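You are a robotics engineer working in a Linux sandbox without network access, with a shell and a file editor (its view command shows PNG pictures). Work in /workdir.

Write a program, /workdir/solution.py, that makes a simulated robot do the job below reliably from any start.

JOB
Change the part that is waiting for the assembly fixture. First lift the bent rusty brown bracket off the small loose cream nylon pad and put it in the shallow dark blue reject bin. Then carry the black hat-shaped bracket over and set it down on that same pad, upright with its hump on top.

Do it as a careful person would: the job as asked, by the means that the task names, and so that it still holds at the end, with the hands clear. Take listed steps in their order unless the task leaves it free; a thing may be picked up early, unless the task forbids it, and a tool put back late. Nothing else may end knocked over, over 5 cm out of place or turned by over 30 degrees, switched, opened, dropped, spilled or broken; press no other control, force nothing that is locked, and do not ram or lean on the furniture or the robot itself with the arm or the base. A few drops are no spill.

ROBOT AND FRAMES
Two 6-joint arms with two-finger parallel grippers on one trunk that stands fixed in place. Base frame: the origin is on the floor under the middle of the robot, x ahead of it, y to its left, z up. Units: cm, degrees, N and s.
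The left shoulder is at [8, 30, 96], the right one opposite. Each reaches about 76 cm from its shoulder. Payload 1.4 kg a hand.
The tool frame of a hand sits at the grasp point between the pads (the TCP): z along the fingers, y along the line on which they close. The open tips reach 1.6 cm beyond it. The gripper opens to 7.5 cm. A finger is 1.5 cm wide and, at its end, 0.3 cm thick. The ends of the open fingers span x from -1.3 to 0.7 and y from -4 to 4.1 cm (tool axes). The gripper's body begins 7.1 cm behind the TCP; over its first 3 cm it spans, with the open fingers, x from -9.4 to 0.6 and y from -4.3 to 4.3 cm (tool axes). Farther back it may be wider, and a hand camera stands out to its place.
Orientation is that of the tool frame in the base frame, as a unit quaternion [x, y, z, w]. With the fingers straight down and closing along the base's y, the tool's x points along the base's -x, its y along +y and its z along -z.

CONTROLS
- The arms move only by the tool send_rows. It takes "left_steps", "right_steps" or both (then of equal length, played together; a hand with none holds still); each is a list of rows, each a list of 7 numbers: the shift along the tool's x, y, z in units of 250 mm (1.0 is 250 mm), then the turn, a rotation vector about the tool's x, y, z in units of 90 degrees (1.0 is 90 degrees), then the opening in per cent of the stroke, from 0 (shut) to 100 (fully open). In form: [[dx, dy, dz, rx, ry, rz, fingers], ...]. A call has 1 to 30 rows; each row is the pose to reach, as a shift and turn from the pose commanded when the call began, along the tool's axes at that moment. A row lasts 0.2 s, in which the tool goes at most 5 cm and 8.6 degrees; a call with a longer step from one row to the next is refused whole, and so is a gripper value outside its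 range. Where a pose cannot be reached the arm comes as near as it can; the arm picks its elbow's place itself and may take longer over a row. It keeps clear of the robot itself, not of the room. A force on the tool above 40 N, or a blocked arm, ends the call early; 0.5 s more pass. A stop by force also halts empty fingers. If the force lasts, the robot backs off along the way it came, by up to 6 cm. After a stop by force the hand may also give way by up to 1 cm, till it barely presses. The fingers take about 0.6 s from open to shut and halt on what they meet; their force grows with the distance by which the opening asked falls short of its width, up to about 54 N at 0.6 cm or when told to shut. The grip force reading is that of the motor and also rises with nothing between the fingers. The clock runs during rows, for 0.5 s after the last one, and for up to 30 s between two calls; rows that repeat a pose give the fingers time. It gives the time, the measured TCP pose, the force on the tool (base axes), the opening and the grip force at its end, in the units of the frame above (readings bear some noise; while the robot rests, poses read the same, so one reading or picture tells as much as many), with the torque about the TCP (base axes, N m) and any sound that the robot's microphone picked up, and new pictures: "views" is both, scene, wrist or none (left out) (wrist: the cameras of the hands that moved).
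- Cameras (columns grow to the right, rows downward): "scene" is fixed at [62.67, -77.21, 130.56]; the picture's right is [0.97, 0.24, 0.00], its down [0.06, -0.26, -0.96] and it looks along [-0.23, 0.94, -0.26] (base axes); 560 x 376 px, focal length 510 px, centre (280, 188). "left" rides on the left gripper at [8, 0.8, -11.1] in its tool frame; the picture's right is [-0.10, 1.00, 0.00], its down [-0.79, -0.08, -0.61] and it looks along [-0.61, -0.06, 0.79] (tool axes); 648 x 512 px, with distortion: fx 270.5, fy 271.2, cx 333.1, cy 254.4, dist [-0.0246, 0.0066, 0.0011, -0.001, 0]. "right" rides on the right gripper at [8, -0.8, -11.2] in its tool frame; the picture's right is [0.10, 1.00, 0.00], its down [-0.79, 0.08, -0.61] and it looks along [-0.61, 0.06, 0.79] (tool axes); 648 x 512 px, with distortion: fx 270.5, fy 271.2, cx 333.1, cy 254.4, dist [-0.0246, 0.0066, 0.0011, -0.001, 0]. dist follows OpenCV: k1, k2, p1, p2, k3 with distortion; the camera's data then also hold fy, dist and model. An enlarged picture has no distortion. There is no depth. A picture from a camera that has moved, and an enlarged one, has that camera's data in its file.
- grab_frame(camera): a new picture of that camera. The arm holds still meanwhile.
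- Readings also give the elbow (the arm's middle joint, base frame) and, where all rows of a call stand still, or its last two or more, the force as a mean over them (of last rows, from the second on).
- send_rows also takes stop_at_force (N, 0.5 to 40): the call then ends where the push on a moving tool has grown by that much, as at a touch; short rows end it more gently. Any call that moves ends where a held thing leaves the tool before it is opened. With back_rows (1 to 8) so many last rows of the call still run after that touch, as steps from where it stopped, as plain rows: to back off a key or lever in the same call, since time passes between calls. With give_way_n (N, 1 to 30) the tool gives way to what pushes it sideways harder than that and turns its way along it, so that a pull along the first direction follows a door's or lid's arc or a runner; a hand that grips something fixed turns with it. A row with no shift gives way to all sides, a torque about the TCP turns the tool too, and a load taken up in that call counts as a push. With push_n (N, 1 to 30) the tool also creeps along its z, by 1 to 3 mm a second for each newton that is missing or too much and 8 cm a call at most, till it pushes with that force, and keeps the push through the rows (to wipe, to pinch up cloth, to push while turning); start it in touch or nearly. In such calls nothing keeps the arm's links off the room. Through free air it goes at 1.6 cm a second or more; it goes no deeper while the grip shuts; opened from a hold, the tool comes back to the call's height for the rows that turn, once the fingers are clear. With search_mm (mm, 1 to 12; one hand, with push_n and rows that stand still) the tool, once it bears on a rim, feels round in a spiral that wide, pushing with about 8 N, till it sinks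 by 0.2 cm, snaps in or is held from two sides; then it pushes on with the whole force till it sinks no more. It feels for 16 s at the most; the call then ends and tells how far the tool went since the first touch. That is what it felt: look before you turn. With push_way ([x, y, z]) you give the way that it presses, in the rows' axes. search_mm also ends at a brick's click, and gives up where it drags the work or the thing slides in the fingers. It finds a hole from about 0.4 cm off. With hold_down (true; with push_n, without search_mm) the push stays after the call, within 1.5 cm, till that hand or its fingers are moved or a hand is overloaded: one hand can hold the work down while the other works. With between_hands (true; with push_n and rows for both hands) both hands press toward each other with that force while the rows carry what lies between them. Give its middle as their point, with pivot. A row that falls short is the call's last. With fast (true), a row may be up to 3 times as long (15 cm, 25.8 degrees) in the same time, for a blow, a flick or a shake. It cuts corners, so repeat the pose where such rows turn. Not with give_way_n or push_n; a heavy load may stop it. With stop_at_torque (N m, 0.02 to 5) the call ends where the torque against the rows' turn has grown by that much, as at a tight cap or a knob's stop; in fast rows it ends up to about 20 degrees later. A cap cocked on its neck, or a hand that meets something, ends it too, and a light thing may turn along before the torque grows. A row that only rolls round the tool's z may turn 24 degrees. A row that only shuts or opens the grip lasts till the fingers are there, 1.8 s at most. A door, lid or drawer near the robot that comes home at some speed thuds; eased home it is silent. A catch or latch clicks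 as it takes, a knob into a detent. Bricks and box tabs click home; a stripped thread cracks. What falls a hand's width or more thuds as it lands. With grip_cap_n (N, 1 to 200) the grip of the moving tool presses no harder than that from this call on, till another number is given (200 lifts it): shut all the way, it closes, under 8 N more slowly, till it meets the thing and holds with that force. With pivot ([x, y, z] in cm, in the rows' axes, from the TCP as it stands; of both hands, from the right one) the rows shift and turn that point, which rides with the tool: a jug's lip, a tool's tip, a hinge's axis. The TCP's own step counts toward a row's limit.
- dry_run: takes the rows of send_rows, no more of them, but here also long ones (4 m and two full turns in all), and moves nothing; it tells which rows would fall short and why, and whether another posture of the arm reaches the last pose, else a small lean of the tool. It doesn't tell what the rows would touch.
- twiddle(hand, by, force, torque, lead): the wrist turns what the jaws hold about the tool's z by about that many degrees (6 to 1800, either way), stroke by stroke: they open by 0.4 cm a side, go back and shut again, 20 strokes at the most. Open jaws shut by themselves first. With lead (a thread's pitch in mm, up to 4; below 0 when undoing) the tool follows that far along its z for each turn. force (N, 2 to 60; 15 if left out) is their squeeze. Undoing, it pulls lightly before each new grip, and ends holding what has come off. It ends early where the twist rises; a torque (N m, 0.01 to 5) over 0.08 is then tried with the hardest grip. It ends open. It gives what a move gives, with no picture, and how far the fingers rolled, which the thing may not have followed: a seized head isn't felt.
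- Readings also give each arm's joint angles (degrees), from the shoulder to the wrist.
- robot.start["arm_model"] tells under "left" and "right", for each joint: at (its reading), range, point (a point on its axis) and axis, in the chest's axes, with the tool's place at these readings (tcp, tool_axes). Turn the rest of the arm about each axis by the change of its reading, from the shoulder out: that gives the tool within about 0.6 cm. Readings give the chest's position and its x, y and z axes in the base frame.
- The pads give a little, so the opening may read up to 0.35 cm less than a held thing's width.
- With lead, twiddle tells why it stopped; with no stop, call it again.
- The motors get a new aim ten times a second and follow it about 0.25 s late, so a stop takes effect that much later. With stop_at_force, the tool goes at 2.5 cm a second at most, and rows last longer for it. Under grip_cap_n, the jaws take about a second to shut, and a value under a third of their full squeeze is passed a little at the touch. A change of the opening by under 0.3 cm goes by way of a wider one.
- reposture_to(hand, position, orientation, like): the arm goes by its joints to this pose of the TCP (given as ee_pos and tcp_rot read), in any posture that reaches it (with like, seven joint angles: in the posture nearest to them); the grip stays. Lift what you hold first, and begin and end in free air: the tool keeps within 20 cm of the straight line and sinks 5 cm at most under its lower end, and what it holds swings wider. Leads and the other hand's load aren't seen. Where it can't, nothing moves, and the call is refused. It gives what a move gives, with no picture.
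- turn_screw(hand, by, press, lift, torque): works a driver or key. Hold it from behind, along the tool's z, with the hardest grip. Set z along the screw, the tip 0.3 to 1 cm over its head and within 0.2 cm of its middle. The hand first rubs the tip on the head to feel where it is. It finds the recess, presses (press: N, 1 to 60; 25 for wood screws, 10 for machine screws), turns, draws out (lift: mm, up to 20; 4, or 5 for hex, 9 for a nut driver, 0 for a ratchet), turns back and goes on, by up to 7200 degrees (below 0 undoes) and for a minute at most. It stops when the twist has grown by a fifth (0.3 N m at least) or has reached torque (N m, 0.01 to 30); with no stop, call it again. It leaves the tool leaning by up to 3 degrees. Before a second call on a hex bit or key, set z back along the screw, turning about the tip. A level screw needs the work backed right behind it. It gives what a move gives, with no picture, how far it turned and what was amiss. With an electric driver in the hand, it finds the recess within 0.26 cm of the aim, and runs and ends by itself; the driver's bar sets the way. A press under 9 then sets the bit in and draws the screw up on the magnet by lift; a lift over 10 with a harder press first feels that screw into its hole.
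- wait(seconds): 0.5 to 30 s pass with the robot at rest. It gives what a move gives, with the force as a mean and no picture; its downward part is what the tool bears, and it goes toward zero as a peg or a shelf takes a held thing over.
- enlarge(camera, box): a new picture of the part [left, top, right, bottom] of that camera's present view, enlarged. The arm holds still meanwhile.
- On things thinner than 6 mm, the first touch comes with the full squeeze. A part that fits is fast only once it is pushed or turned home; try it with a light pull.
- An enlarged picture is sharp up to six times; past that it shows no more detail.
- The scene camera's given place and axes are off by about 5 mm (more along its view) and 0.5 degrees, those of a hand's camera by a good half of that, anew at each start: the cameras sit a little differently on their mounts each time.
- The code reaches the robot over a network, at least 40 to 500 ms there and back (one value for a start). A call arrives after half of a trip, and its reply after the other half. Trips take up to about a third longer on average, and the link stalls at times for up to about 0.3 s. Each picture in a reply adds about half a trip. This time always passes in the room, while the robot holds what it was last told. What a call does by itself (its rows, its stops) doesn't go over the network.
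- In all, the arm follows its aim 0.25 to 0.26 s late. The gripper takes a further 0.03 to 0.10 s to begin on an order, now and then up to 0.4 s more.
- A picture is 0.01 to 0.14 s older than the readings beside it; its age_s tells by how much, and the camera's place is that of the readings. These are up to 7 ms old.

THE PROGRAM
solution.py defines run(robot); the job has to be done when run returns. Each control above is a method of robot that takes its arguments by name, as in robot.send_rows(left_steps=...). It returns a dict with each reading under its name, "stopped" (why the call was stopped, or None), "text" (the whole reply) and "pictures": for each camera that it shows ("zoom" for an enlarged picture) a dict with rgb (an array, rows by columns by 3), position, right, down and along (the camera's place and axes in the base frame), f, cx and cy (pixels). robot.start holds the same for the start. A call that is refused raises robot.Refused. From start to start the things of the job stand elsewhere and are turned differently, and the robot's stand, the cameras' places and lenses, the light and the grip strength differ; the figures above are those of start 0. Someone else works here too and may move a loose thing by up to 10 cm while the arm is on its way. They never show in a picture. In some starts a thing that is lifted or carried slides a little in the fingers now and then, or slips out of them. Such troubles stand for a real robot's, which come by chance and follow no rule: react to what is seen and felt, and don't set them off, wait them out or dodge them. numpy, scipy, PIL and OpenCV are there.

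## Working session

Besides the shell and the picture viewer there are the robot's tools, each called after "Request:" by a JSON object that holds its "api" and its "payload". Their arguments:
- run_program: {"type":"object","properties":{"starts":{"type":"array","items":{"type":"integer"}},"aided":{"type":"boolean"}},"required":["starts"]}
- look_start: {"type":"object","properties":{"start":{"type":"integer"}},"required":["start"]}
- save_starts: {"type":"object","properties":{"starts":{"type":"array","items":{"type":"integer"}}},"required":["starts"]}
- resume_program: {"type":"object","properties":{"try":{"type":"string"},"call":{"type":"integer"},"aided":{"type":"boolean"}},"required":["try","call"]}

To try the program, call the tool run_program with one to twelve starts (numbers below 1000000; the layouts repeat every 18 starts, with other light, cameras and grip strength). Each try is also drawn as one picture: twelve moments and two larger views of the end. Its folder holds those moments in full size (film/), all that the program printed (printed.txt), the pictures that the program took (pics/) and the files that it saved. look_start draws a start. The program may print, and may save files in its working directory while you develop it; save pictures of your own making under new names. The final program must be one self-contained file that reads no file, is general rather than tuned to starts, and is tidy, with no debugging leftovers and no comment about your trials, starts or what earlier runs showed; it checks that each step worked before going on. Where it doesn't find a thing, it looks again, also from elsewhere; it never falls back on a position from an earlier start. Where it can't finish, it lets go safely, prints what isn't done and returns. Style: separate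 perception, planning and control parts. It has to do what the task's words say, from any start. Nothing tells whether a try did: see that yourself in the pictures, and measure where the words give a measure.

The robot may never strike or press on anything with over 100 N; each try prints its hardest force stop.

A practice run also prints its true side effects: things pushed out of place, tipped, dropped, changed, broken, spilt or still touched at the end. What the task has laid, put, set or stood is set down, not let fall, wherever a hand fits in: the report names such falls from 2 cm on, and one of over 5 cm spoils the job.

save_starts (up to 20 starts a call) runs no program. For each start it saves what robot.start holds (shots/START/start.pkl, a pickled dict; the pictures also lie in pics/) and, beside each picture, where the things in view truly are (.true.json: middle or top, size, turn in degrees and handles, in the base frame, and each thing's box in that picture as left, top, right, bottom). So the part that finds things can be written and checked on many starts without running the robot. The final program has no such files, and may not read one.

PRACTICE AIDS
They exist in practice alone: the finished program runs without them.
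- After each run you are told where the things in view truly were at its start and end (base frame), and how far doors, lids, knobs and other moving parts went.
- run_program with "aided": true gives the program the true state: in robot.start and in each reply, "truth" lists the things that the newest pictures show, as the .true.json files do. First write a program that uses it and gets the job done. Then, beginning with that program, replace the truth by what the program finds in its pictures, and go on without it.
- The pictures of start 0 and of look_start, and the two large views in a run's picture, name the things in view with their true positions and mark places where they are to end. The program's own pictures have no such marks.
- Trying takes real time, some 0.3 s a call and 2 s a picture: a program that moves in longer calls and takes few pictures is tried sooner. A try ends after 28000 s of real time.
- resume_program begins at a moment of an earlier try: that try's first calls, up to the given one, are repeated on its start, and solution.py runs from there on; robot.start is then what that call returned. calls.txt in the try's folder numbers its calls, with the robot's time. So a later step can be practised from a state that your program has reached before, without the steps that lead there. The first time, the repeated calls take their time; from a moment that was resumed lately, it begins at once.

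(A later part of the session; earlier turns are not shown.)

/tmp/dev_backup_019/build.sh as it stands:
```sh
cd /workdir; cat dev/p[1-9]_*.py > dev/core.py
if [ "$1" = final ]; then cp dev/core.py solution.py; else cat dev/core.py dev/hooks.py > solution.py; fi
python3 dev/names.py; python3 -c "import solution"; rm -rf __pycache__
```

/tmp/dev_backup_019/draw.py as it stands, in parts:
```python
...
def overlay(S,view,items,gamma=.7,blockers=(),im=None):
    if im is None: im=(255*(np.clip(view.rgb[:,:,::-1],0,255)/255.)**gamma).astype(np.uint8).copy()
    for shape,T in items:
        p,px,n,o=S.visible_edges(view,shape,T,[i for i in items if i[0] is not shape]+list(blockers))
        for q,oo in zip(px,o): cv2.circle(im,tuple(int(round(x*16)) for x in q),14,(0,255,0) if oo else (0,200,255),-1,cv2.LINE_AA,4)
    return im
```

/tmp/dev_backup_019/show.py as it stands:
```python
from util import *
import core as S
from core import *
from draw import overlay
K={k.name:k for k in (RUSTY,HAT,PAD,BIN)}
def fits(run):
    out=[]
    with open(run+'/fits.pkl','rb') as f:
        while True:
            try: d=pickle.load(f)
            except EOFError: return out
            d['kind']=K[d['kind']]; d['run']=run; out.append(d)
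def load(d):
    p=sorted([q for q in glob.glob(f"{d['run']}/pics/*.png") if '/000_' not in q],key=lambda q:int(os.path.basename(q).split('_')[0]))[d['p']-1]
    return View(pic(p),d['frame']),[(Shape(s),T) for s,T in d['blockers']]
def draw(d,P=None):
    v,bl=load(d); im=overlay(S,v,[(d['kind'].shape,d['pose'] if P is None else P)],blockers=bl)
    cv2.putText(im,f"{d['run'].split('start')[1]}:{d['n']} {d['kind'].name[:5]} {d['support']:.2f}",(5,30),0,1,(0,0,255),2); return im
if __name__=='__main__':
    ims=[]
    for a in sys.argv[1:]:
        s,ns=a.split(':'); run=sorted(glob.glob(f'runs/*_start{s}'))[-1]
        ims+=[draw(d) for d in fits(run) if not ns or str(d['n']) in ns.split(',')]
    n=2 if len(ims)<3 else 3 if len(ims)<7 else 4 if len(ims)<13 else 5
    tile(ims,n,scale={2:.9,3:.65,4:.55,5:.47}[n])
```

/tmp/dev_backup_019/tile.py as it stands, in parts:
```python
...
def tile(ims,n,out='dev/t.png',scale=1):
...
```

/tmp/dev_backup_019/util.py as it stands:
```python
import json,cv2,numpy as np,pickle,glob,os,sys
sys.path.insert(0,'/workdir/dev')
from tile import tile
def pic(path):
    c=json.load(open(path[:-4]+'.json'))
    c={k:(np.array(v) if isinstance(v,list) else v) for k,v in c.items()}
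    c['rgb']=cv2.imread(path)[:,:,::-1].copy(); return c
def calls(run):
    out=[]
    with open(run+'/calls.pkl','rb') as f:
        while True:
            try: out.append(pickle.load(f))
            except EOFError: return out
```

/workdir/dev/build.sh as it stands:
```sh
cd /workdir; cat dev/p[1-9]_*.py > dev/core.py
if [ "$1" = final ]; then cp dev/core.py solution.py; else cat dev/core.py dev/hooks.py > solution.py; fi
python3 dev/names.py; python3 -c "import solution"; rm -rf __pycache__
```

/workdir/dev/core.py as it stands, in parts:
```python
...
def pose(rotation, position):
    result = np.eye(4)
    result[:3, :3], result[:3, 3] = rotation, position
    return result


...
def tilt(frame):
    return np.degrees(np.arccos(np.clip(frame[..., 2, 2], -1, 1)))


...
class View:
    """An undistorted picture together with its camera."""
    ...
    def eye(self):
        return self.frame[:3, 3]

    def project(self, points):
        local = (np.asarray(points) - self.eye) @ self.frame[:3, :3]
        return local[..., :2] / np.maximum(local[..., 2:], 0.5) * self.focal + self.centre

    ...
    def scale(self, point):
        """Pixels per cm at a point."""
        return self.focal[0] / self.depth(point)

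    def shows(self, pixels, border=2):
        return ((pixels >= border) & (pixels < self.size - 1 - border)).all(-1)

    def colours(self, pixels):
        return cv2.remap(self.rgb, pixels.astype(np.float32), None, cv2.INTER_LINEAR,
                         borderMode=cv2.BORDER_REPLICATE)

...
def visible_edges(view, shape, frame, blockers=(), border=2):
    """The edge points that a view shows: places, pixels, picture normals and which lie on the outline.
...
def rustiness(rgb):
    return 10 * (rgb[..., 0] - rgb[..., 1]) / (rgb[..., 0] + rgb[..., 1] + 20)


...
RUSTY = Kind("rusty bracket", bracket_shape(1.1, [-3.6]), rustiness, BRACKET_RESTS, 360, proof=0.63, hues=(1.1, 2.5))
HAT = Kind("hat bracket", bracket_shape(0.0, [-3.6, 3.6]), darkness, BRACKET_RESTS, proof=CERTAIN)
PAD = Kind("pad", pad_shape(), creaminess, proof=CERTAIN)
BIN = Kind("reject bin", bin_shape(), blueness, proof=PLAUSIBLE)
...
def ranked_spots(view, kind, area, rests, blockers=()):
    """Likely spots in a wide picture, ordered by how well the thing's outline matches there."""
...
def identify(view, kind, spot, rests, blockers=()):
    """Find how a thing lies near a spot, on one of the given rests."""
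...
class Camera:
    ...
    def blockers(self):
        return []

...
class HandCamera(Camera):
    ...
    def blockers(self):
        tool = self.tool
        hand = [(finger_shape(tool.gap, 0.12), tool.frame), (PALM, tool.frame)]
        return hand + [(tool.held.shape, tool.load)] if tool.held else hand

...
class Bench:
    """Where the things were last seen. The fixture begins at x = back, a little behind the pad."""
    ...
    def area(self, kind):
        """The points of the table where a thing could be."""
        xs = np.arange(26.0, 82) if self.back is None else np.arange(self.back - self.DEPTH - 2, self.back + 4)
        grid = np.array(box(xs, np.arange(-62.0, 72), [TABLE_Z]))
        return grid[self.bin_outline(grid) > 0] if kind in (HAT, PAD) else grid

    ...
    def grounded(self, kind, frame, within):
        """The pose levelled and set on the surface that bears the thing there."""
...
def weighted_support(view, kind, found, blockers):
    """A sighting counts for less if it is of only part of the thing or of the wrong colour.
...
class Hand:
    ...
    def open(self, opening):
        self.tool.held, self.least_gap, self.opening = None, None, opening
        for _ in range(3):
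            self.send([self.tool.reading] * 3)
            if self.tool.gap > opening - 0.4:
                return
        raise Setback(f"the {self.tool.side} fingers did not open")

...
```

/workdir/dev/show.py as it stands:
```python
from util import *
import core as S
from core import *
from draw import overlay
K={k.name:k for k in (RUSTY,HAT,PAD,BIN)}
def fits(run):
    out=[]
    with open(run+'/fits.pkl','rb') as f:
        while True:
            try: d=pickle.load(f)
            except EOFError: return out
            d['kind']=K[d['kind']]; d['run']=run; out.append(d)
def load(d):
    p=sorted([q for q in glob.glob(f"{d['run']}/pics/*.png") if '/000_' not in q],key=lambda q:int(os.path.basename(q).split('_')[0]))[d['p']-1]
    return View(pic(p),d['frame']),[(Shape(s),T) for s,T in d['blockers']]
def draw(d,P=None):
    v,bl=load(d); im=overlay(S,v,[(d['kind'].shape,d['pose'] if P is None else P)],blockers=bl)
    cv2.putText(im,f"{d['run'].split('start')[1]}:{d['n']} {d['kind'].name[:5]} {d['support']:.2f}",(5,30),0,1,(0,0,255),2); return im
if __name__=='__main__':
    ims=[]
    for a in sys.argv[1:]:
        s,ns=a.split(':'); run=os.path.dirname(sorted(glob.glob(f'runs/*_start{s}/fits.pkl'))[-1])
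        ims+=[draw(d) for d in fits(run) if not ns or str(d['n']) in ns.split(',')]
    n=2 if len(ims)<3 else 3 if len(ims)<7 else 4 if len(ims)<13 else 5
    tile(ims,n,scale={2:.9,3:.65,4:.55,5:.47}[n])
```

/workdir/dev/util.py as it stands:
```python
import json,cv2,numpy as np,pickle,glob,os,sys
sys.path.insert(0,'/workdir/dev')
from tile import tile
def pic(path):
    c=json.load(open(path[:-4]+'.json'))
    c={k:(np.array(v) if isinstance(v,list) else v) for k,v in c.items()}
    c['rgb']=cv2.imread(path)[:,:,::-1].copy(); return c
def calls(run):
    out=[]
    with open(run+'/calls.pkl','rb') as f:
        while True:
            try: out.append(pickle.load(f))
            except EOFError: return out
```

View /workdir/runs/038_start339/film.png

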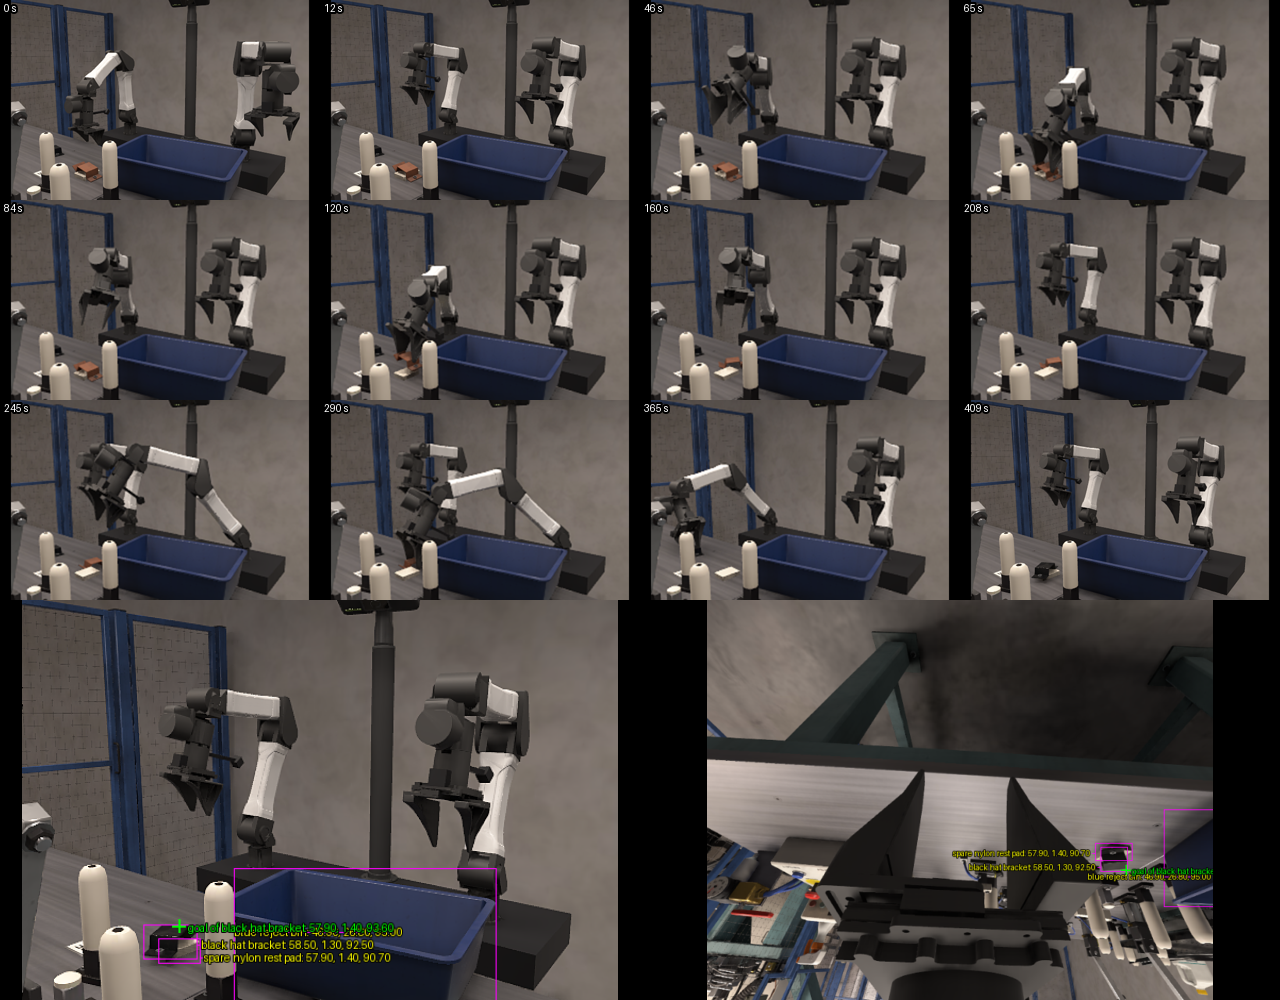

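```bash
cd /workdir && sh dev/build.sh final && wc -l solution.py && awk 'length>120' solution.py; grep -nE "open\(|pickle|import |_log|truth|TODO|debug|trial|start [0-9]|print\(" solution.py; cat dev/names.py | head -30; python3 -m pyflakes solution.py 2>&1 | head; grep -nE "^\s*#" solution.py
```

```text
1719 solution.py
6:from collections import namedtuple
7:from copy import copy
8:from functools import lru_cache
9:from itertools import product
11:import cv2
12:import numpy as np
13:from scipy.spatial import ConvexHull
14:from scipy.spatial.transform import Rotation
1354:            self.open(grasp.opening)
1369:        self.open(release_opening(self.tool))
1371:    def open(self, opening):
1638:            hand.open(OPENING)
1685:                print(f"Looking again: {setback}.")
1690:            print(f"The {part.name} fell into its place and could not be taken up to be set down.")
1704:                print(f"Withdrawing again: {setback}.")
1705:        print("The hands may not be clear.")
1716:        print("Done: the rusty bracket is in the reject bin and the hat bracket stands on the pad.")
1718:        print(f"Not done: {' and '.join(to_do)} ({reason}).")
import ast,builtins,symtable,sys,re
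src=open('/workdir/dev/core.py').read()
top=symtable.symtable(src,'core','exec')
defined={s.get_name() for s in top.get_symbols() if s.is_assigned() or s.is_imported() or s.is_namespace()}|set(dir(builtins))
used=set()
def walk(t):
    for s in t.get_symbols():
        if s.is_referenced() and (s.is_global() or t is top):
            used.add(s.get_name())
            if s.get_name() not in defined and s.get_name()!='__class__': print('UNDEFINED',s.get_name(),'in',t.get_name())
    for c in t.get_children(): walk(c)
walk(top)
for s in top.get_symbols():
    if s.get_name() not in used and s.get_name()!='run': print('unused',s.get_name())
tree=ast.parse(src)
attrs={n.attr for n in ast.walk(tree) if isinstance(n,ast.Attribute) and isinstance(n.ctx,ast.Load)}
for c in ast.walk(tree):
    if isinstance(c,ast.ClassDef):
        for f in c.body:
            if isinstance(f,ast.FunctionDef) and f.name not in attrs and not f.name.startswith('__'): print('unused method',c.name,f.name)
for i,l in enumerate(src.splitlines(),1):
    if len(l)>120: print('long',i,len(l),l.strip()[:50])
python3.13: No module named pyflakes
16:# ======================================================================================
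17:# Geometry and models
18:# ======================================================================================
232:# ======================================================================================
233:# Perception
234:# ======================================================================================
399:# A kind of thing: its cue is the measure of colour that sets it off from the table, its rests are the
400:# ways it can lie, it looks the same again after a turn by its period, its proof is the support
401:# that a sighting needs to tell it from the things round it, and its hues are the range of its cue.
797:# ======================================================================================
798:# Planning
799:# ======================================================================================
810:# A grasp is the tool's pose in the bracket's frame, with the fingers' gap on the bracket and their opening before.
811:# A target is a set of poses for a bracket, each with its cost, in the frame of the thing that is its base
812:# (None: in the base frame).
964:        # Upright: across its width, by the walls of its hump, or spanning, which lets the hand lean sideways.
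971:            # Far away: by the end or the side that is nearest.
975:            # Propped on something: across its width, less deep.
977:            # Upside down: across its width, or from inside a wall to the tip of its flange.
981:            # On its edge: by the walls of its hump, or from its top to the sole of a flange.
1196:# ======================================================================================
1197:# Control
1198:# ======================================================================================
1391:# ======================================================================================
1392:# The job
1393:# ======================================================================================
```

Request:
{"api": "run_program", "payload": {"starts": [400,401,402,403,404,405,406,407,408,409,410,411]}}

```text
start 400: the program ran to its end; ended at 177 s after 115 calls; force stops 0; side effects: none; picture: runs/039_start400/film.png
truly, at the start (base frame, cm): bent rusty bracket middle [58.0, -5.0, 91.9], turned -90.0 degrees; blue reject bin middle [49.2, 24.0, 95.0], turned 167.0 degrees; black hat bracket middle [51.0, -32.8, 91.1], turned -68.0 degrees; spare nylon rest pad middle [58.0, -5.2, 90.7], turned -90.0 degrees
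truly, at the end (base frame, cm): bent rusty bracket middle [58.0, -5.0, 91.9], turned -90.0 degrees; blue reject bin middle [49.2, 24.0, 95.0], turned 167.0 degrees; black hat bracket middle [51.0, -32.8, 91.1], turned -68.0 degrees; spare nylon rest pad middle [58.0, -5.2, 90.7], turned -90.0 degrees
Not done: the rusty bracket is not in the reject bin and the hat bracket is not on the pad (no camera finds the hat bracket).

start 401: the program ran to its end; ended at 227 s after 117 calls; force stops 0; side effects: none; picture: runs/039_start401/film.png
truly, at the start (base frame, cm): bent rusty bracket middle [53.0, -7.3, 91.9], turned -90.0 degrees; blue reject bin middle [47.5, 17.0, 95.0], turned 7.0 degrees; black hat bracket middle [41.9, -16.5, 91.1], turned -96.0 degrees; spare nylon rest pad middle [53.0, -7.5, 90.7], turned -90.0 degrees; fixture clamp switch middle [63.3, -49.0, 98.8], turned to 0.0 degrees (shut 0.0, open 90.0); gun test button middle [63.3, -59.0, 98.3], slid to -0.0 (shut 0.0, open 0.4)
truly, at the end (base frame, cm): bent rusty bracket middle [50.3, 22.8, 91.5], turned 92.0 degrees; blue reject bin middle [47.5, 17.0, 95.0], turned 7.0 degrees; black hat bracket middle [53.1, -7.5, 92.5], turned -147.0 degrees; spare nylon rest pad middle [52.9, -7.7, 90.7], turned -90.0 degrees; fixture clamp switch middle [63.3, -49.0, 98.8], turned to 0.0 degrees (shut 0.0, open 90.0)
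truly, parts that move: fixture clamp switch turns from 0 (shut) to 90 (open) degrees: 0 at the start, 0 to 0 on the way, 0 at the end; gun test button slides from 0 (shut) to 4 (open) mm: -0 at the start, -0 to -0 on the way, -0 at the end; far clamp switch turns from 0 (shut) to 90 (open) degrees: 90 at the start, 90 to 90 on the way, 90 at the end; reset button slides from 0 (shut) to 4 (open) mm: -0 at the start, -0 to -0 on the way, -0 at the end; front right clamp arm turns from 0 (shut) to 115 (open) degrees: 115 at the start, 115 to 115 on the way, 115 at the end; emergency stop button slides from 0 (shut) to 8 (open) mm: 0 at the start, 0 to 0 on the way, 0 at the end; main switch turns from 0 (shut) to 90 (open) degrees: 90 at the start, 90 to 90 on the way, 90 at the end; front left clamp arm turns from 0 (shut) to 115 (open) degrees: 115 at the start, 115 to 115 on the way, 115 at the end
Done: the rusty bracket is in the reject bin and the hat bracket stands on the pad.

start 402: the program ran to its end; ended at 229 s after 136 calls; force stops 0; side effects: none; picture: runs/039_start402/film.png
truly, at the start (base frame, cm): bent rusty bracket middle [53.0, -6.1, 91.9], turned -90.0 degrees; blue reject bin middle [43.3, 26.5, 95.0], turned -13.0 degrees; black hat bracket middle [41.7, -25.2, 91.1], turned -55.0 degrees; spare nylon rest pad middle [53.0, -6.3, 90.7], turned -90.0 degrees; reset button middle [63.3, -64.0, 98.3], slid to -0.0 (shut 0.0, open 0.4)
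truly, at the end (base frame, cm): bent rusty bracket middle [43.4, 30.9, 91.5], turned 77.0 degrees; blue reject bin middle [43.3, 26.5, 95.0], turned -13.0 degrees; black hat bracket middle [53.1, -5.9, 92.5], turned -34.0 degrees; spare nylon rest pad middle [53.2, -5.9, 90.7], turned -92.0 degrees; fixture clamp switch middle [63.3, -44.0, 98.8], turned to 0.0 degrees (shut 0.0, open 90.0)
truly, parts that move: reset button slides from 0 (shut) to 4 (open) mm: -0 at the start, -0 to -0 on the way, -0 at the end; front right clamp arm turns from 0 (shut) to 115 (open) degrees: 115 at the start, 115 to 115 on the way, 115 at the end; fixture clamp switch turns from 0 (shut) to 90 (open) degrees: 0 at the start, 0 to 0 on the way, 0 at the end; gun test button slides from 0 (shut) to 4 (open) mm: -0 at the start, -0 to -0 on the way, -0 at the end; far clamp switch turns from 0 (shut) to 90 (open) degrees: 90 at the start, 90 to 90 on the way, 90 at the end; main switch turns from 0 (shut) to 90 (open) degrees: 90 at the start, 90 to 90 on the way, 90 at the end
Looking again: the rusty bracket has slipped.
Looking again: the rusty bracket has slipped.
Done: the rusty bracket is in the reject bin and the hat bracket stands on the pad.

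start 403: the program ran to its end; ended at 282 s after 143 calls; force stops 0; side effects: none; picture: runs/039_start403/film.png
truly, at the start (base frame, cm): bent rusty bracket middle [58.0, -9.5, 91.9], turned -90.0 degrees; blue reject bin middle [51.8, 15.2, 95.0], turned -132.0 degrees; black hat bracket middle [50.6, -31.3, 91.1], turned -157.0 degrees; spare nylon rest pad middle [58.0, -9.7, 90.7], turned -90.0 degrees; fixture clamp switch middle [68.3, -49.0, 98.8], turned to 0.0 degrees (shut 0.0, open 90.0)
truly, at the end (base frame, cm): bent rusty bracket middle [54.6, 11.7, 91.5], turned -60.0 degrees; blue reject bin middle [51.8, 15.2, 95.0], turned -131.0 degrees; black hat bracket middle [58.1, -10.0, 92.5], turned -145.0 degrees; spare nylon rest pad middle [57.9, -10.2, 90.7], turned -90.0 degrees
truly, parts that move: fixture clamp switch turns from 0 (shut) to 90 (open) degrees: 0 at the start, 0 to 0 on the way, 0 at the end; main switch turns from 0 (shut) to 90 (open) degrees: 90 at the start, 90 to 90 on the way, 90 at the end; far clamp switch turns from 0 (shut) to 90 (open) degrees: 90 at the start, 90 to 90 on the way, 90 at the end; front right clamp arm turns from 0 (shut) to 115 (open) degrees: 115 at the start, 115 to 115 on the way, 115 at the end
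Looking again: the rusty bracket is not where it was.
Done: the rusty bracket is in the reject bin and the hat bracket stands on the pad.

start 404: the program ran to its end; ended at 223 s after 122 calls; force stops 0; side effects: none; picture: runs/039_start404/film.png
truly, at the start (base frame, cm): bent rusty bracket middle [58.0, -0.3, 91.9], turned -90.0 degrees; blue reject bin middle [49.6, 22.6, 95.0], turned -1.0 degrees; black hat bracket middle [50.5, -17.8, 91.1], turned 125.0 degrees; spare nylon rest pad middle [58.0, -0.5, 90.7], turned -90.0 degrees
truly, at the end (base frame, cm): bent rusty bracket middle [50.0, 18.5, 91.5], turned -90.0 degrees; blue reject bin middle [49.6, 22.6, 95.0], turned -1.0 degrees; black hat bracket middle [57.9, -0.7, 92.5], turned -140.0 degrees; spare nylon rest pad middle [57.9, -0.7, 90.7], turned -90.0 degrees
truly, parts that move: main switch turns from 0 (shut) to 90 (open) degrees: 90 at the start, 90 to 90 on the way, 90 at the end; fixture clamp switch turns from 0 (shut) to 90 (open) degrees: 0 at the start, 0 to 0 on the way, 0 at the end; gun test button slides from 0 (shut) to 4 (open) mm: -0 at the start, -0 to -0 on the way, -0 at the end
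Done: the rusty bracket is in the reject bin and the hat bracket stands on the pad.

start 405: the program ran to its end; ended at 193 s after 128 calls; force stops 0; side effects: none; picture: runs/039_start405/film.png
truly, at the start (base frame, cm): bent rusty bracket middle [63.0, -4.4, 91.9], turned -90.0 degrees; blue reject bin middle [50.3, 35.3, 95.0], turned -179.0 degrees; black hat bracket middle [64.7, -27.5, 91.1], turned 0.0 degrees; spare nylon rest pad middle [63.0, -4.6, 90.7], turned -90.0 degrees; fixture clamp switch middle [73.3, -39.0, 98.8], turned to 0.0 degrees (shut 0.0, open 90.0)
truly, at the end (base frame, cm): bent rusty bracket middle [50.6, 30.8, 91.5], turned -71.0 degrees; blue reject bin middle [50.3, 35.3, 95.0], turned -179.0 degrees; black hat bracket middle [63.1, -4.6, 92.5], turned 32.0 degrees; spare nylon rest pad middle [62.9, -4.8, 90.7], turned -90.0 degrees
truly, parts that move: fixture clamp switch turns from 0 (shut) to 90 (open) degrees: 0 at the start, 0 to 0 on the way, 0 at the end; main switch turns from 0 (shut) to 90 (open) degrees: 90 at the start, 90 to 90 on the way, 90 at the end; gun test button slides from 0 (shut) to 4 (open) mm: -0 at the start, -0 to -0 on the way, -0 at the end; front right clamp arm turns from 0 (shut) to 115 (open) degrees: 115 at the start, 115 to 115 on the way, 115 at the end; far clamp switch turns from 0 (shut) to 90 (open) degrees: 90 at the start, 90 to 90 on the way, 90 at the end; reset button slides from 0 (shut) to 4 (open) mm: -0 at the start, -0 to -0 on the way, -0 at the end; emergency stop button slides from 0 (shut) to 8 (open) mm: 0 at the start, 0 to 0 on the way, 0 at the end; air valve lever turns from 0 (shut) to 90 (open) degrees: 90 at the start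, 90 to 90 on the way, 90 at the end
Done: the rusty bracket is in the reject bin and the hat bracket stands on the pad.

start 406: the program ran to its end; ended at 192 s after 126 calls; force stops 0; side effects: none; picture: runs/039_start406/film.png
truly, at the start (base frame, cm): bent rusty bracket middle [53.0, 9.4, 91.9], turned -90.0 degrees; blue reject bin middle [45.8, 34.4, 95.0], turned -7.0 degrees; black hat bracket middle [41.1, -3.8, 91.1], turned -79.0 degrees; spare nylon rest pad middle [53.0, 9.2, 90.7], turned -90.0 degrees
truly, at the end (base frame, cm): bent rusty bracket middle [44.8, 39.0, 91.5], turned -79.0 degrees; blue reject bin middle [45.8, 34.4, 95.0], turned -7.0 degrees; black hat bracket middle [52.9, 9.3, 92.5], turned -147.0 degrees; spare nylon rest pad middle [53.0, 9.2, 90.7], turned -90.0 degrees; fixture clamp switch middle [63.3, -49.0, 98.8], turned to 0.0 degrees (shut 0.0, open 90.0)
truly, parts that move: front left clamp arm turns from 0 (shut) to 115 (open) degrees: 115 at the start, 115 to 115 on the way, 115 at the end; fixture clamp switch turns from 0 (shut) to 90 (open) degrees: 0 at the start, 0 to 0 on the way, 0 at the end
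Looking again: the hat bracket is not where it was.
Done: the rusty bracket is in the reject bin and the hat bracket stands on the pad.

start 407: the program ran to its end; ended at 381 s after 195 calls; force stops 0; side effects: none; picture: runs/039_start407/film.png
truly, at the start (base frame, cm): bent rusty bracket middle [58.0, 0.3, 91.9], turned -90.0 degrees; blue reject bin middle [46.7, 33.6, 95.0], turned 3.0 degrees; black hat bracket middle [48.3, -14.0, 91.1], turned -62.0 degrees; spare nylon rest pad middle [58.0, 0.1, 90.7], turned -90.0 degrees
truly, at the end (base frame, cm): bent rusty bracket middle [49.5, 29.8, 91.5], turned 113.0 degrees; blue reject bin middle [46.7, 33.6, 95.0], turned 3.0 degrees; black hat bracket middle [57.8, 0.2, 92.5], turned 24.0 degrees; spare nylon rest pad middle [58.1, 0.1, 90.7], turned -93.0 degrees
truly, parts that move: front left clamp arm turns from 0 (shut) to 115 (open) degrees: 115 at the start, 115 to 115 on the way, 115 at the end; fixture clamp switch turns from 0 (shut) to 90 (open) degrees: 0 at the start, 0 to 0 on the way, 0 at the end
Looking again: the rusty bracket has slipped.
Looking again: the rusty bracket has slipped.
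Looking again: the rusty bracket has slipped.
Done: the rusty bracket is in the reject bin and the hat bracket stands on the pad.

start 408: the program ran to its end; ended at 238 s after 130 calls; force stops 0; side effects: none; picture: runs/039_start408/film.png
truly, at the start (base frame, cm): bent rusty bracket middle [53.0, -21.1, 91.9], turned -90.0 degrees; blue reject bin middle [46.7, 8.5, 95.0], turned 8.0 degrees; black hat bracket middle [42.3, -43.7, 91.1], turned -27.0 degrees; spare nylon rest pad middle [53.0, -21.3, 90.7], turned -90.0 degrees
truly, at the end (base frame, cm): blue reject bin middle [46.7, 8.5, 95.0], turned 8.0 degrees; black hat bracket middle [53.3, -21.0, 92.5], turned -24.0 degrees; spare nylon rest pad middle [52.9, -21.4, 90.7], turned -90.0 degrees; fixture clamp switch middle [63.3, -49.0, 98.8], turned to 0.0 degrees (shut 0.0, open 90.0)
truly, parts that move: front right clamp arm turns from 0 (shut) to 115 (open) degrees: 115 at the start, 115 to 115 on the way, 115 at the end; fixture clamp switch turns from 0 (shut) to 90 (open) degrees: 0 at the start, 0 to 0 on the way, 0 at the end; gun test button slides from 0 (shut) to 4 (open) mm: -0 at the start, -0 to -0 on the way, -0 at the end; main switch turns from 0 (shut) to 90 (open) degrees: 90 at the start, 90 to 90 on the way, 90 at the end; reset button slides from 0 (shut) to 4 (open) mm: -0 at the start, -0 to -0 on the way, -0 at the end; far clamp switch turns from 0 (shut) to 90 (open) degrees: 90 at the start, 90 to 90 on the way, 90 at the end; emergency stop button slides from 0 (shut) to 8 (open) mm: 0 at the start, 0 to 0 on the way, 0 at the end
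Looking again: the rusty bracket has slipped.
Looking again: the rusty bracket has slipped.
Done: the rusty bracket is in the reject bin and the hat bracket stands on the pad.

start 409: the program ran to its end; ended at 220 s after 118 calls; force stops 0; side effects: none; picture: runs/039_start409/film.png
truly, at the start (base frame, cm): bent rusty bracket middle [63.0, -7.7, 91.9], turned -90.0 degrees; blue reject bin middle [52.9, 30.2, 95.0], turned 16.0 degrees; black hat bracket middle [52.2, -9.5, 91.1], turned -53.0 degrees; spare nylon rest pad middle [63.0, -7.9, 90.7], turned -90.0 degrees
truly, at the end (base frame, cm): bent rusty bracket middle [54.4, 26.3, 91.5], turned -56.0 degrees; blue reject bin middle [52.9, 30.2, 95.0], turned 16.0 degrees; black hat bracket middle [62.8, -8.3, 92.5], turned 33.0 degrees; spare nylon rest pad middle [62.8, -8.1, 90.7], turned -88.0 degrees
truly, parts that move: front left clamp arm turns from 0 (shut) to 115 (open) degrees: 115 at the start, 115 to 115 on the way, 115 at the end
Done: the rusty bracket is in the reject bin and the hat bracket stands on the pad.

start 410: the program ran to its end; ended at 187 s after 112 calls; force stops 0; side effects: none; picture: runs/039_start410/film.png
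truly, at the start (base frame, cm): bent rusty bracket middle [53.0, 5.0, 91.9], turned -90.0 degrees; blue reject bin middle [46.8, 42.8, 95.0], turned -169.0 degrees; black hat bracket middle [42.7, -10.8, 91.1], turned 177.0 degrees; spare nylon rest pad middle [53.0, 4.8, 90.7], turned -90.0 degrees
truly, at the end (base frame, cm): bent rusty bracket middle [48.0, 43.7, 91.5], turned 102.0 degrees; blue reject bin middle [46.8, 42.8, 95.0], turned -169.0 degrees; black hat bracket middle [53.5, 4.5, 92.5], turned 148.0 degrees; spare nylon rest pad middle [52.9, 4.8, 90.7], turned -90.0 degrees; fixture clamp switch middle [63.3, -49.0, 98.8], turned to 0.0 degrees (shut 0.0, open 90.0)
truly, parts that move: front left clamp arm turns from 0 (shut) to 115 (open) degrees: 115 at the start, 115 to 115 on the way, 115 at the end; fixture clamp switch turns from 0 (shut) to 90 (open) degrees: 0 at the start, 0 to 0 on the way, 0 at the end
Done: the rusty bracket is in the reject bin and the hat bracket stands on the pad.

start 411: the program ran to its end; ended at 408 s after 230 calls; force stops 0; side effects: none; picture: runs/039_start411/film.png
truly, at the start (base frame, cm): bent rusty bracket middle [58.0, 1.6, 91.9], turned -90.0 degrees; blue reject bin middle [46.9, 26.8, 95.0], turned -171.0 degrees; black hat bracket middle [53.2, -24.9, 91.1], turned 83.0 degrees; spare nylon rest pad middle [58.0, 1.4, 90.7], turned -90.0 degrees
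truly, at the end (base frame, cm): bent rusty bracket middle [48.8, 22.7, 91.5], turned -81.0 degrees; blue reject bin middle [46.9, 26.8, 95.0], turned -171.0 degrees; black hat bracket middle [57.8, 1.1, 92.5], turned -152.0 degrees; spare nylon rest pad middle [57.9, 1.1, 90.7], turned -89.0 degrees
truly, parts that move: gun test button slides from 0 (shut) to 4 (open) mm: -0 at the start, -0 to -0 on the way, -0 at the end; fixture clamp switch turns from 0 (shut) to 90 (open) degrees: 0 at the start, 0 to 0 on the way, 0 at the end; front right clamp arm turns from 0 (shut) to 115 (open) degrees: 115 at the start, 115 to 115 on the way, 115 at the end; main switch turns from 0 (shut) to 90 (open) degrees: 90 at the start, 90 to 90 on the way, 90 at the end; far clamp switch turns from 0 (shut) to 90 (open) degrees: 90 at the start, 90 to 90 on the way, 90 at the end
Looking again: the rusty bracket has slipped.
Looking again: the hat bracket has slipped.
Looking again: the hat bracket is not where it was.
Looking again: the hat bracket has slipped.
Done: the rusty bracket is in the reject bin and the hat bracket stands on the pad.
```

```bash
cd /workdir && cat > dev/t29.py <<'E'
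from show import *
run=sorted(glob.glob(f'runs/*_start{sys.argv[1]}'))[-1]; P=np.array([float(x) for x in sys.argv[2:5]])
ims=[]
for p in sorted(glob.glob(run+'/pics/*.png')):
    c=pic(p); v=View(c); px=v.project(P); ok=v.shows(px,0)
    s=f"{os.path.basename(p)} eye {v.eye.round()} {'in' if ok else '--'} {px.round()}"
    if ok and 'zoom' in p:
        f=identify(v,HAT,P,(0,)); w=weighted_support(v,HAT,f,[]); s+=f' s{f.support:.2f} d{f.detail:.2f} v{f.seen:.2f} w{w:.2f} {f.pose[:3,3].round(1)} t{tilt(f.pose):.0f}'
        im=overlay(S,v,[(HAT.shape,f.pose)],blockers=[])
    elif ok: im=cv2.imread(p)
    if ok: cv2.putText(im,os.path.basename(p)[:3],(5,30),0,1,(0,0,255),2); ims.append(im)
    if ok or 'zoom' not in p: print(s)
tile(ims[:20],5,scale=.5)
E
python3 dev/t29.py 400 51 -32.8 91.1
```

```text
000_left.png eye [ 21.  39. 100.] -- [-289.  478.]
000_right.png eye [ 23. -31.  99.] in [275. 453.]
000_scene.png eye [ 53. -86. 127.] in [295. 322.]
007_scene.png eye [ 53. -86. 127.] in [295. 322.]
009_scene.png eye [ 53. -86. 127.] in [295. 322.]
016_scene.png eye [ 53. -86. 127.] in [295. 322.]
027_left.png eye [ 20.  49. 115.] -- [-308.  258.]
040_right.png eye [ 21. -25. 114.] -- [-186.  -52.]
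049_right.png eye [ 14. -39. 114.] in [329. 297.]
059_left.png eye [ 23.  18. 115.] in [447. 330.]
067_left.png eye [ 16.  36. 115.] in [191. 362.]
076_right.png eye [ 14. -24. 114.] in [342. 292.]
084_right.png eye [ 15. -43. 114.] in [390. 297.]
094_left.png eye [ 19.   7. 115.] in [396. 314.]
104_left.png eye [ 17.  43. 115.] -- [-42699. -18069.]
113_right.png eye [ 16. -29. 114.] in [257. 281.]
122_left.png eye [ 17.  42. 115.] -- [-61. 326.]
131_right.png eye [ 20. -37. 114.] -- [711. 121.]
```

View /workdir/dev/t.png

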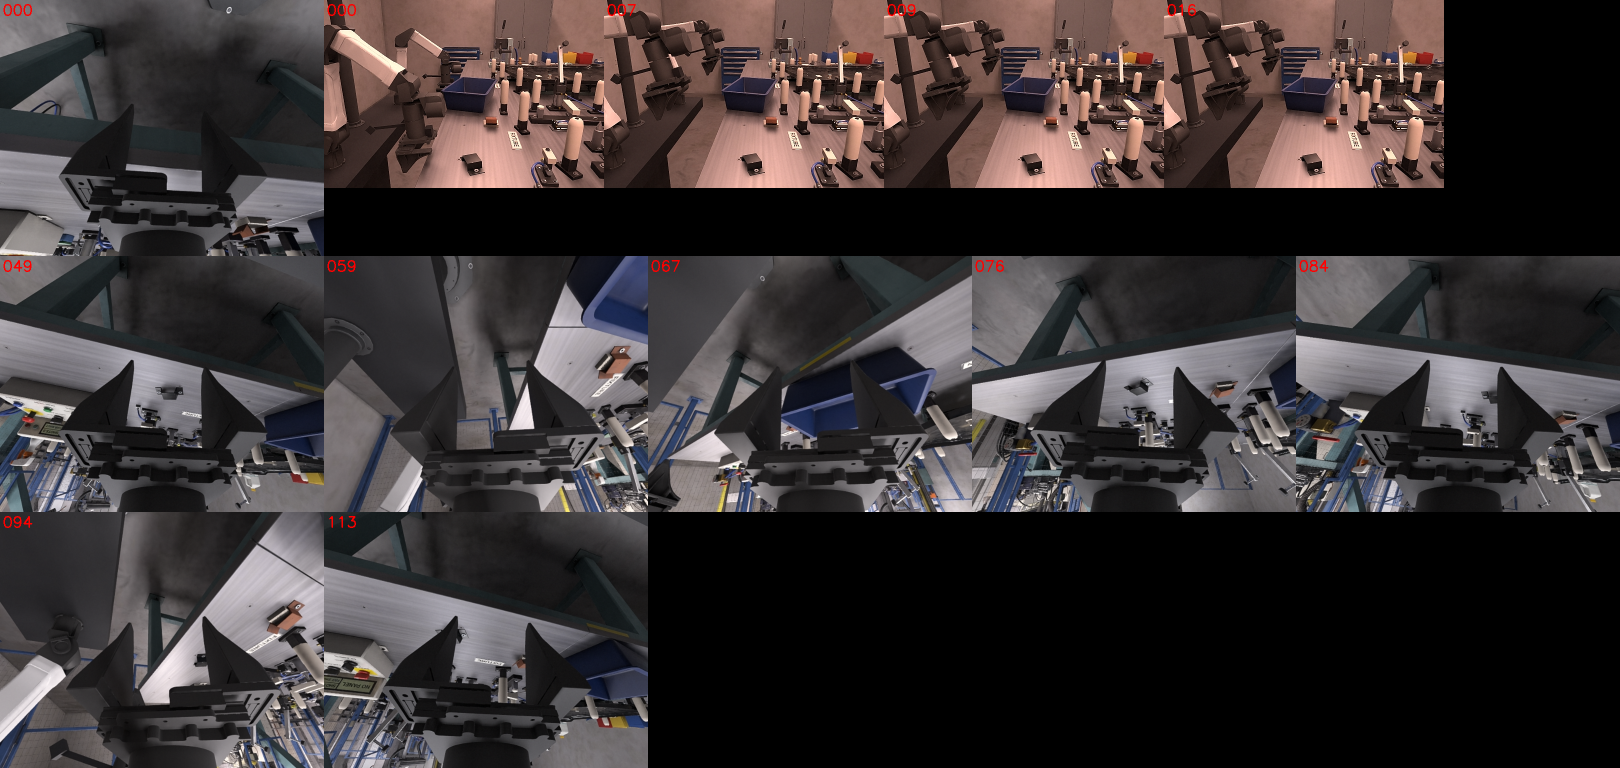

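```bash
cd /workdir && cat > dev/t30.py <<'E'
from show import *
run='runs/039_start400'
b=Bench(); v=View(pic(run+'/pics/009_scene.png'))
z=View(pic(run+'/pics/008_zoom.png')); f=identify(z,BIN,np.array([49,24,95.]),(0,)); print('bin',f.support,f.pose[:3,3].round(1)); b.poses[BIN]=b.grounded(BIN,f.pose,45)
bl=b.blockers(RUSTY,PAD); area=b.area(RUSTY)
spots=[s for s in ranked_spots(v,RUSTY,area,(0,),bl) if np.linalg.norm((area-s)[:,:2],axis=1).min()<4][:5]; ims=[]
for s,p in zip(spots,sorted(glob.glob(run+'/pics/01[0-5]_zoom.png'))):
    z=View(pic(p)); f=identify(z,RUSTY,s,(0,),bl); P=f.pose
    _,px,nr,ol=visible_edges(z,RUSTY.shape,P,bl)
    I=z.colours((px+.4*z.scale(P[:3,3])*nr)[None,ol]); O=z.colours((px-.6*z.scale(P[:3,3])*nr)[None,ol])
    print(p[-12:],s.round(),f's{f.support:.2f} d{f.detail:.2f} v{f.seen:.2f} w{weighted_support(z,RUSTY,f,bl):.2f}',P[:3,3].round(1),np.median(rustiness(I)).round(2),np.median(rustiness(O)).round(2),np.median(I[0],0).round(),np.median(O[0],0).round())
    ims.append(overlay(S,z,[(RUSTY.shape,P)],blockers=bl))
tile(ims,5,scale=.55)
E
python3 dev/t30.py; ls runs/039_start400/pics | head -40 | grep png | tr '\n' ' '
```

```text
bin 0.8227639 [48.9 27.7 93.8]
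010_zoom.png [57. -5. 92.] s0.76 d0.77 v1.00 w0.46 [57.8 -5.5 92. ] 2.89 1.34 [118.  56.  38.] [188. 140. 130.]
011_zoom.png [31. 55. 92.] s0.88 d0.89 v0.50 w0.68 [29.9 57.3 90. ] 1.28 -0.23 [105.  78.  70.] [32. 34. 52.]
012_zoom.png [76. 59. 92.] s0.36 d0.29 v1.00 w0.36 [79.5 59.3 88.6] 1.64 1.46 [26. 15. 13.] [79. 58. 53.]
013_zoom.png [79. 50. 91.] s0.47 d0.45 v1.00 w0.47 [78.4 51.2 90.6] 1.64 1.39 [27. 16. 15.] [37. 26. 23.]
015_zoom.png [71. -8. 91.] s0.55 d0.47 v1.00 w0.55 [70.3 -5.3 90.3] 1.71 1.37 [34. 21. 19.] [173. 129. 119.]
000_left.png 000_right.png 000_scene.png 007_scene.png 008_zoom.png 009_scene.png 010_zoom.png 011_zoom.png 012_zoom.png 013_zoom.png 015_zoom.png 016_scene.png 017_zoom.png 018_zoom.png 019_zoom.png 020_zoom.png 021_zoom.png 027_left.png 028_zoom.png 029_zoom.png 
```

View /workdir/dev/t.png

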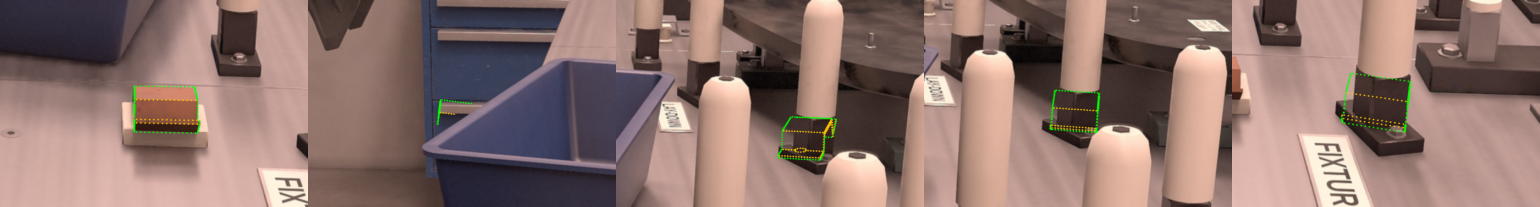

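```bash
cd /workdir && cat > dev/t31.py <<'E'
from show import *
from multiprocessing import Pool
def gains(rgb):
    px=rgb.reshape(-1,3).astype(float); px=px[(px.min(1)>25)&(px.max(1)<235)]
    return np.median(px.mean(1,keepdims=True)/px,axis=0)
R=[r for r in pickle.load(open('/tmp/rust.pkl','rb')) if r['s']>.7 and r['v']>.8 and r['ins']>1]
def one(r):
    d=[d for d in fits(r['run']) if d['n']==r['n'] and d['name']=='identify' and d['kind'] is RUSTY][0]
    v,bl=load(d); P=d['pose']
    if r['scene']: cam='scene'
    else:
        if 'tools' not in d: return None
        cam=min(d['tools'],key=lambda k:np.linalg.norm(d['tools'][k]['frame'][:3,3]-v.eye))
    try: g=gains(pic(f"{r['run']}/pics/000_{cam}.png")['rgb'])
    except Exception: return None
    _,px,nr,ol=visible_edges(v,RUSTY.shape,P,bl)
    I=v.colours((px+.4*v.scale(P[:3,3])*nr)[None,ol]); O=v.colours((px-.6*v.scale(P[:3,3])*nr)[None,ol])
    return r['scene'],np.median(rustiness(I)),np.median(rustiness(I*g)),np.median(rustiness(O)),np.median(rustiness(O*g))
if __name__=='__main__':
    with Pool(2) as p: O=np.array([o for o in p.map(one,R) if o])
    np.set_printoptions(suppress=True)
    for s in (1,0): print(s,(O[:,0]==s).sum()); print(np.percentile(O[O[:,0]==s,1:],[0,2,16,50,84,98,100],axis=0).T.round(2))
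    G={p:gains(cv2.imread(p)[...,::-1]) for p in glob.glob('runs/*/pics/000_*.png')+glob.glob('shots/*/pics/*.png')}
    A=np.array(list(G.values())); print(len(A)); print(np.percentile(A,[0,1,16,50,84,99,100],axis=0).T.round(2))
    L=sorted(G,key=lambda p:-np.abs(np.log(G[p])).max())
    seen=set(); ims=[]
    for p in L:
        k=tuple(G[p].round(2))
        if k in seen: continue
        seen.add(k); print(p,G[p].round(2)); im=cv2.resize(cv2.imread(p),(280,200)); ims.append(np.vstack([im,np.clip(im*G[p][::-1],0,255).astype(np.uint8)]))
        if len(ims)==6: break
    cv2.imwrite('dev/t.png',np.hstack(ims))
    g=G['runs/039_start400/pics/000_scene.png']; print(rustiness(np.array([[118,56,38],[188,140,130],[105,78,70],[34,21,19]])*g))
E
python3 dev/t31.py; grep -h "identify reject" runs/0[23]*/log.txt | awk '{print $NF, $(NF-1)}' | sort | head -8
```

```text
1 120
[[ 1.25  1.33  1.54  1.75  1.9   2.07  2.09]
 [ 1.38  1.43  1.5   1.57  1.61  1.66  1.74]
 [-0.29 -0.22 -0.03  0.18  0.33  0.5   0.55]
 [-0.08 -0.06 -0.04 -0.02  0.02  0.09  0.12]]
0 102
[[ 1.44  1.48  1.58  1.78  1.98  2.27  2.33]
 [ 1.47  1.55  1.58  1.61  1.64  1.98  1.98]
 [-0.39 -0.34 -0.03  0.16  0.29  0.49  0.54]
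 [-0.41 -0.29 -0.05 -0.02 -0.    0.02  0.04]]
762
[[0.8  0.9  0.95 0.98 1.01 1.06 1.07]
 [0.98 0.99 1.   1.01 1.02 1.03 1.09]
 [0.93 0.94 0.97 1.01 1.05 1.1  1.2 ]]
runs/039_start400/pics/000_scene.png [0.8  1.09 1.2 ]
runs/038_start332/pics/000_scene.png [0.88 1.02 1.12]
runs/010_start2/pics/000_scene.png [0.89 1.01 1.13]
runs/013_start7/pics/000_scene.png [0.9  1.02 1.1 ]
runs/033_start274/pics/000_left.png [0.9  1.02 1.09]
runs/039_start403/pics/000_scene.png [0.91 1.02 1.09]
[ 1.90284626 -0.06634005 -0.05227206  0.61605256]
v0.61 s0.80
v0.61 s0.80
v0.63 s0.42
v0.64 s0.95
v0.65 s0.23
v0.74 s0.89
v0.81 s0.76
v0.81 s0.76
```

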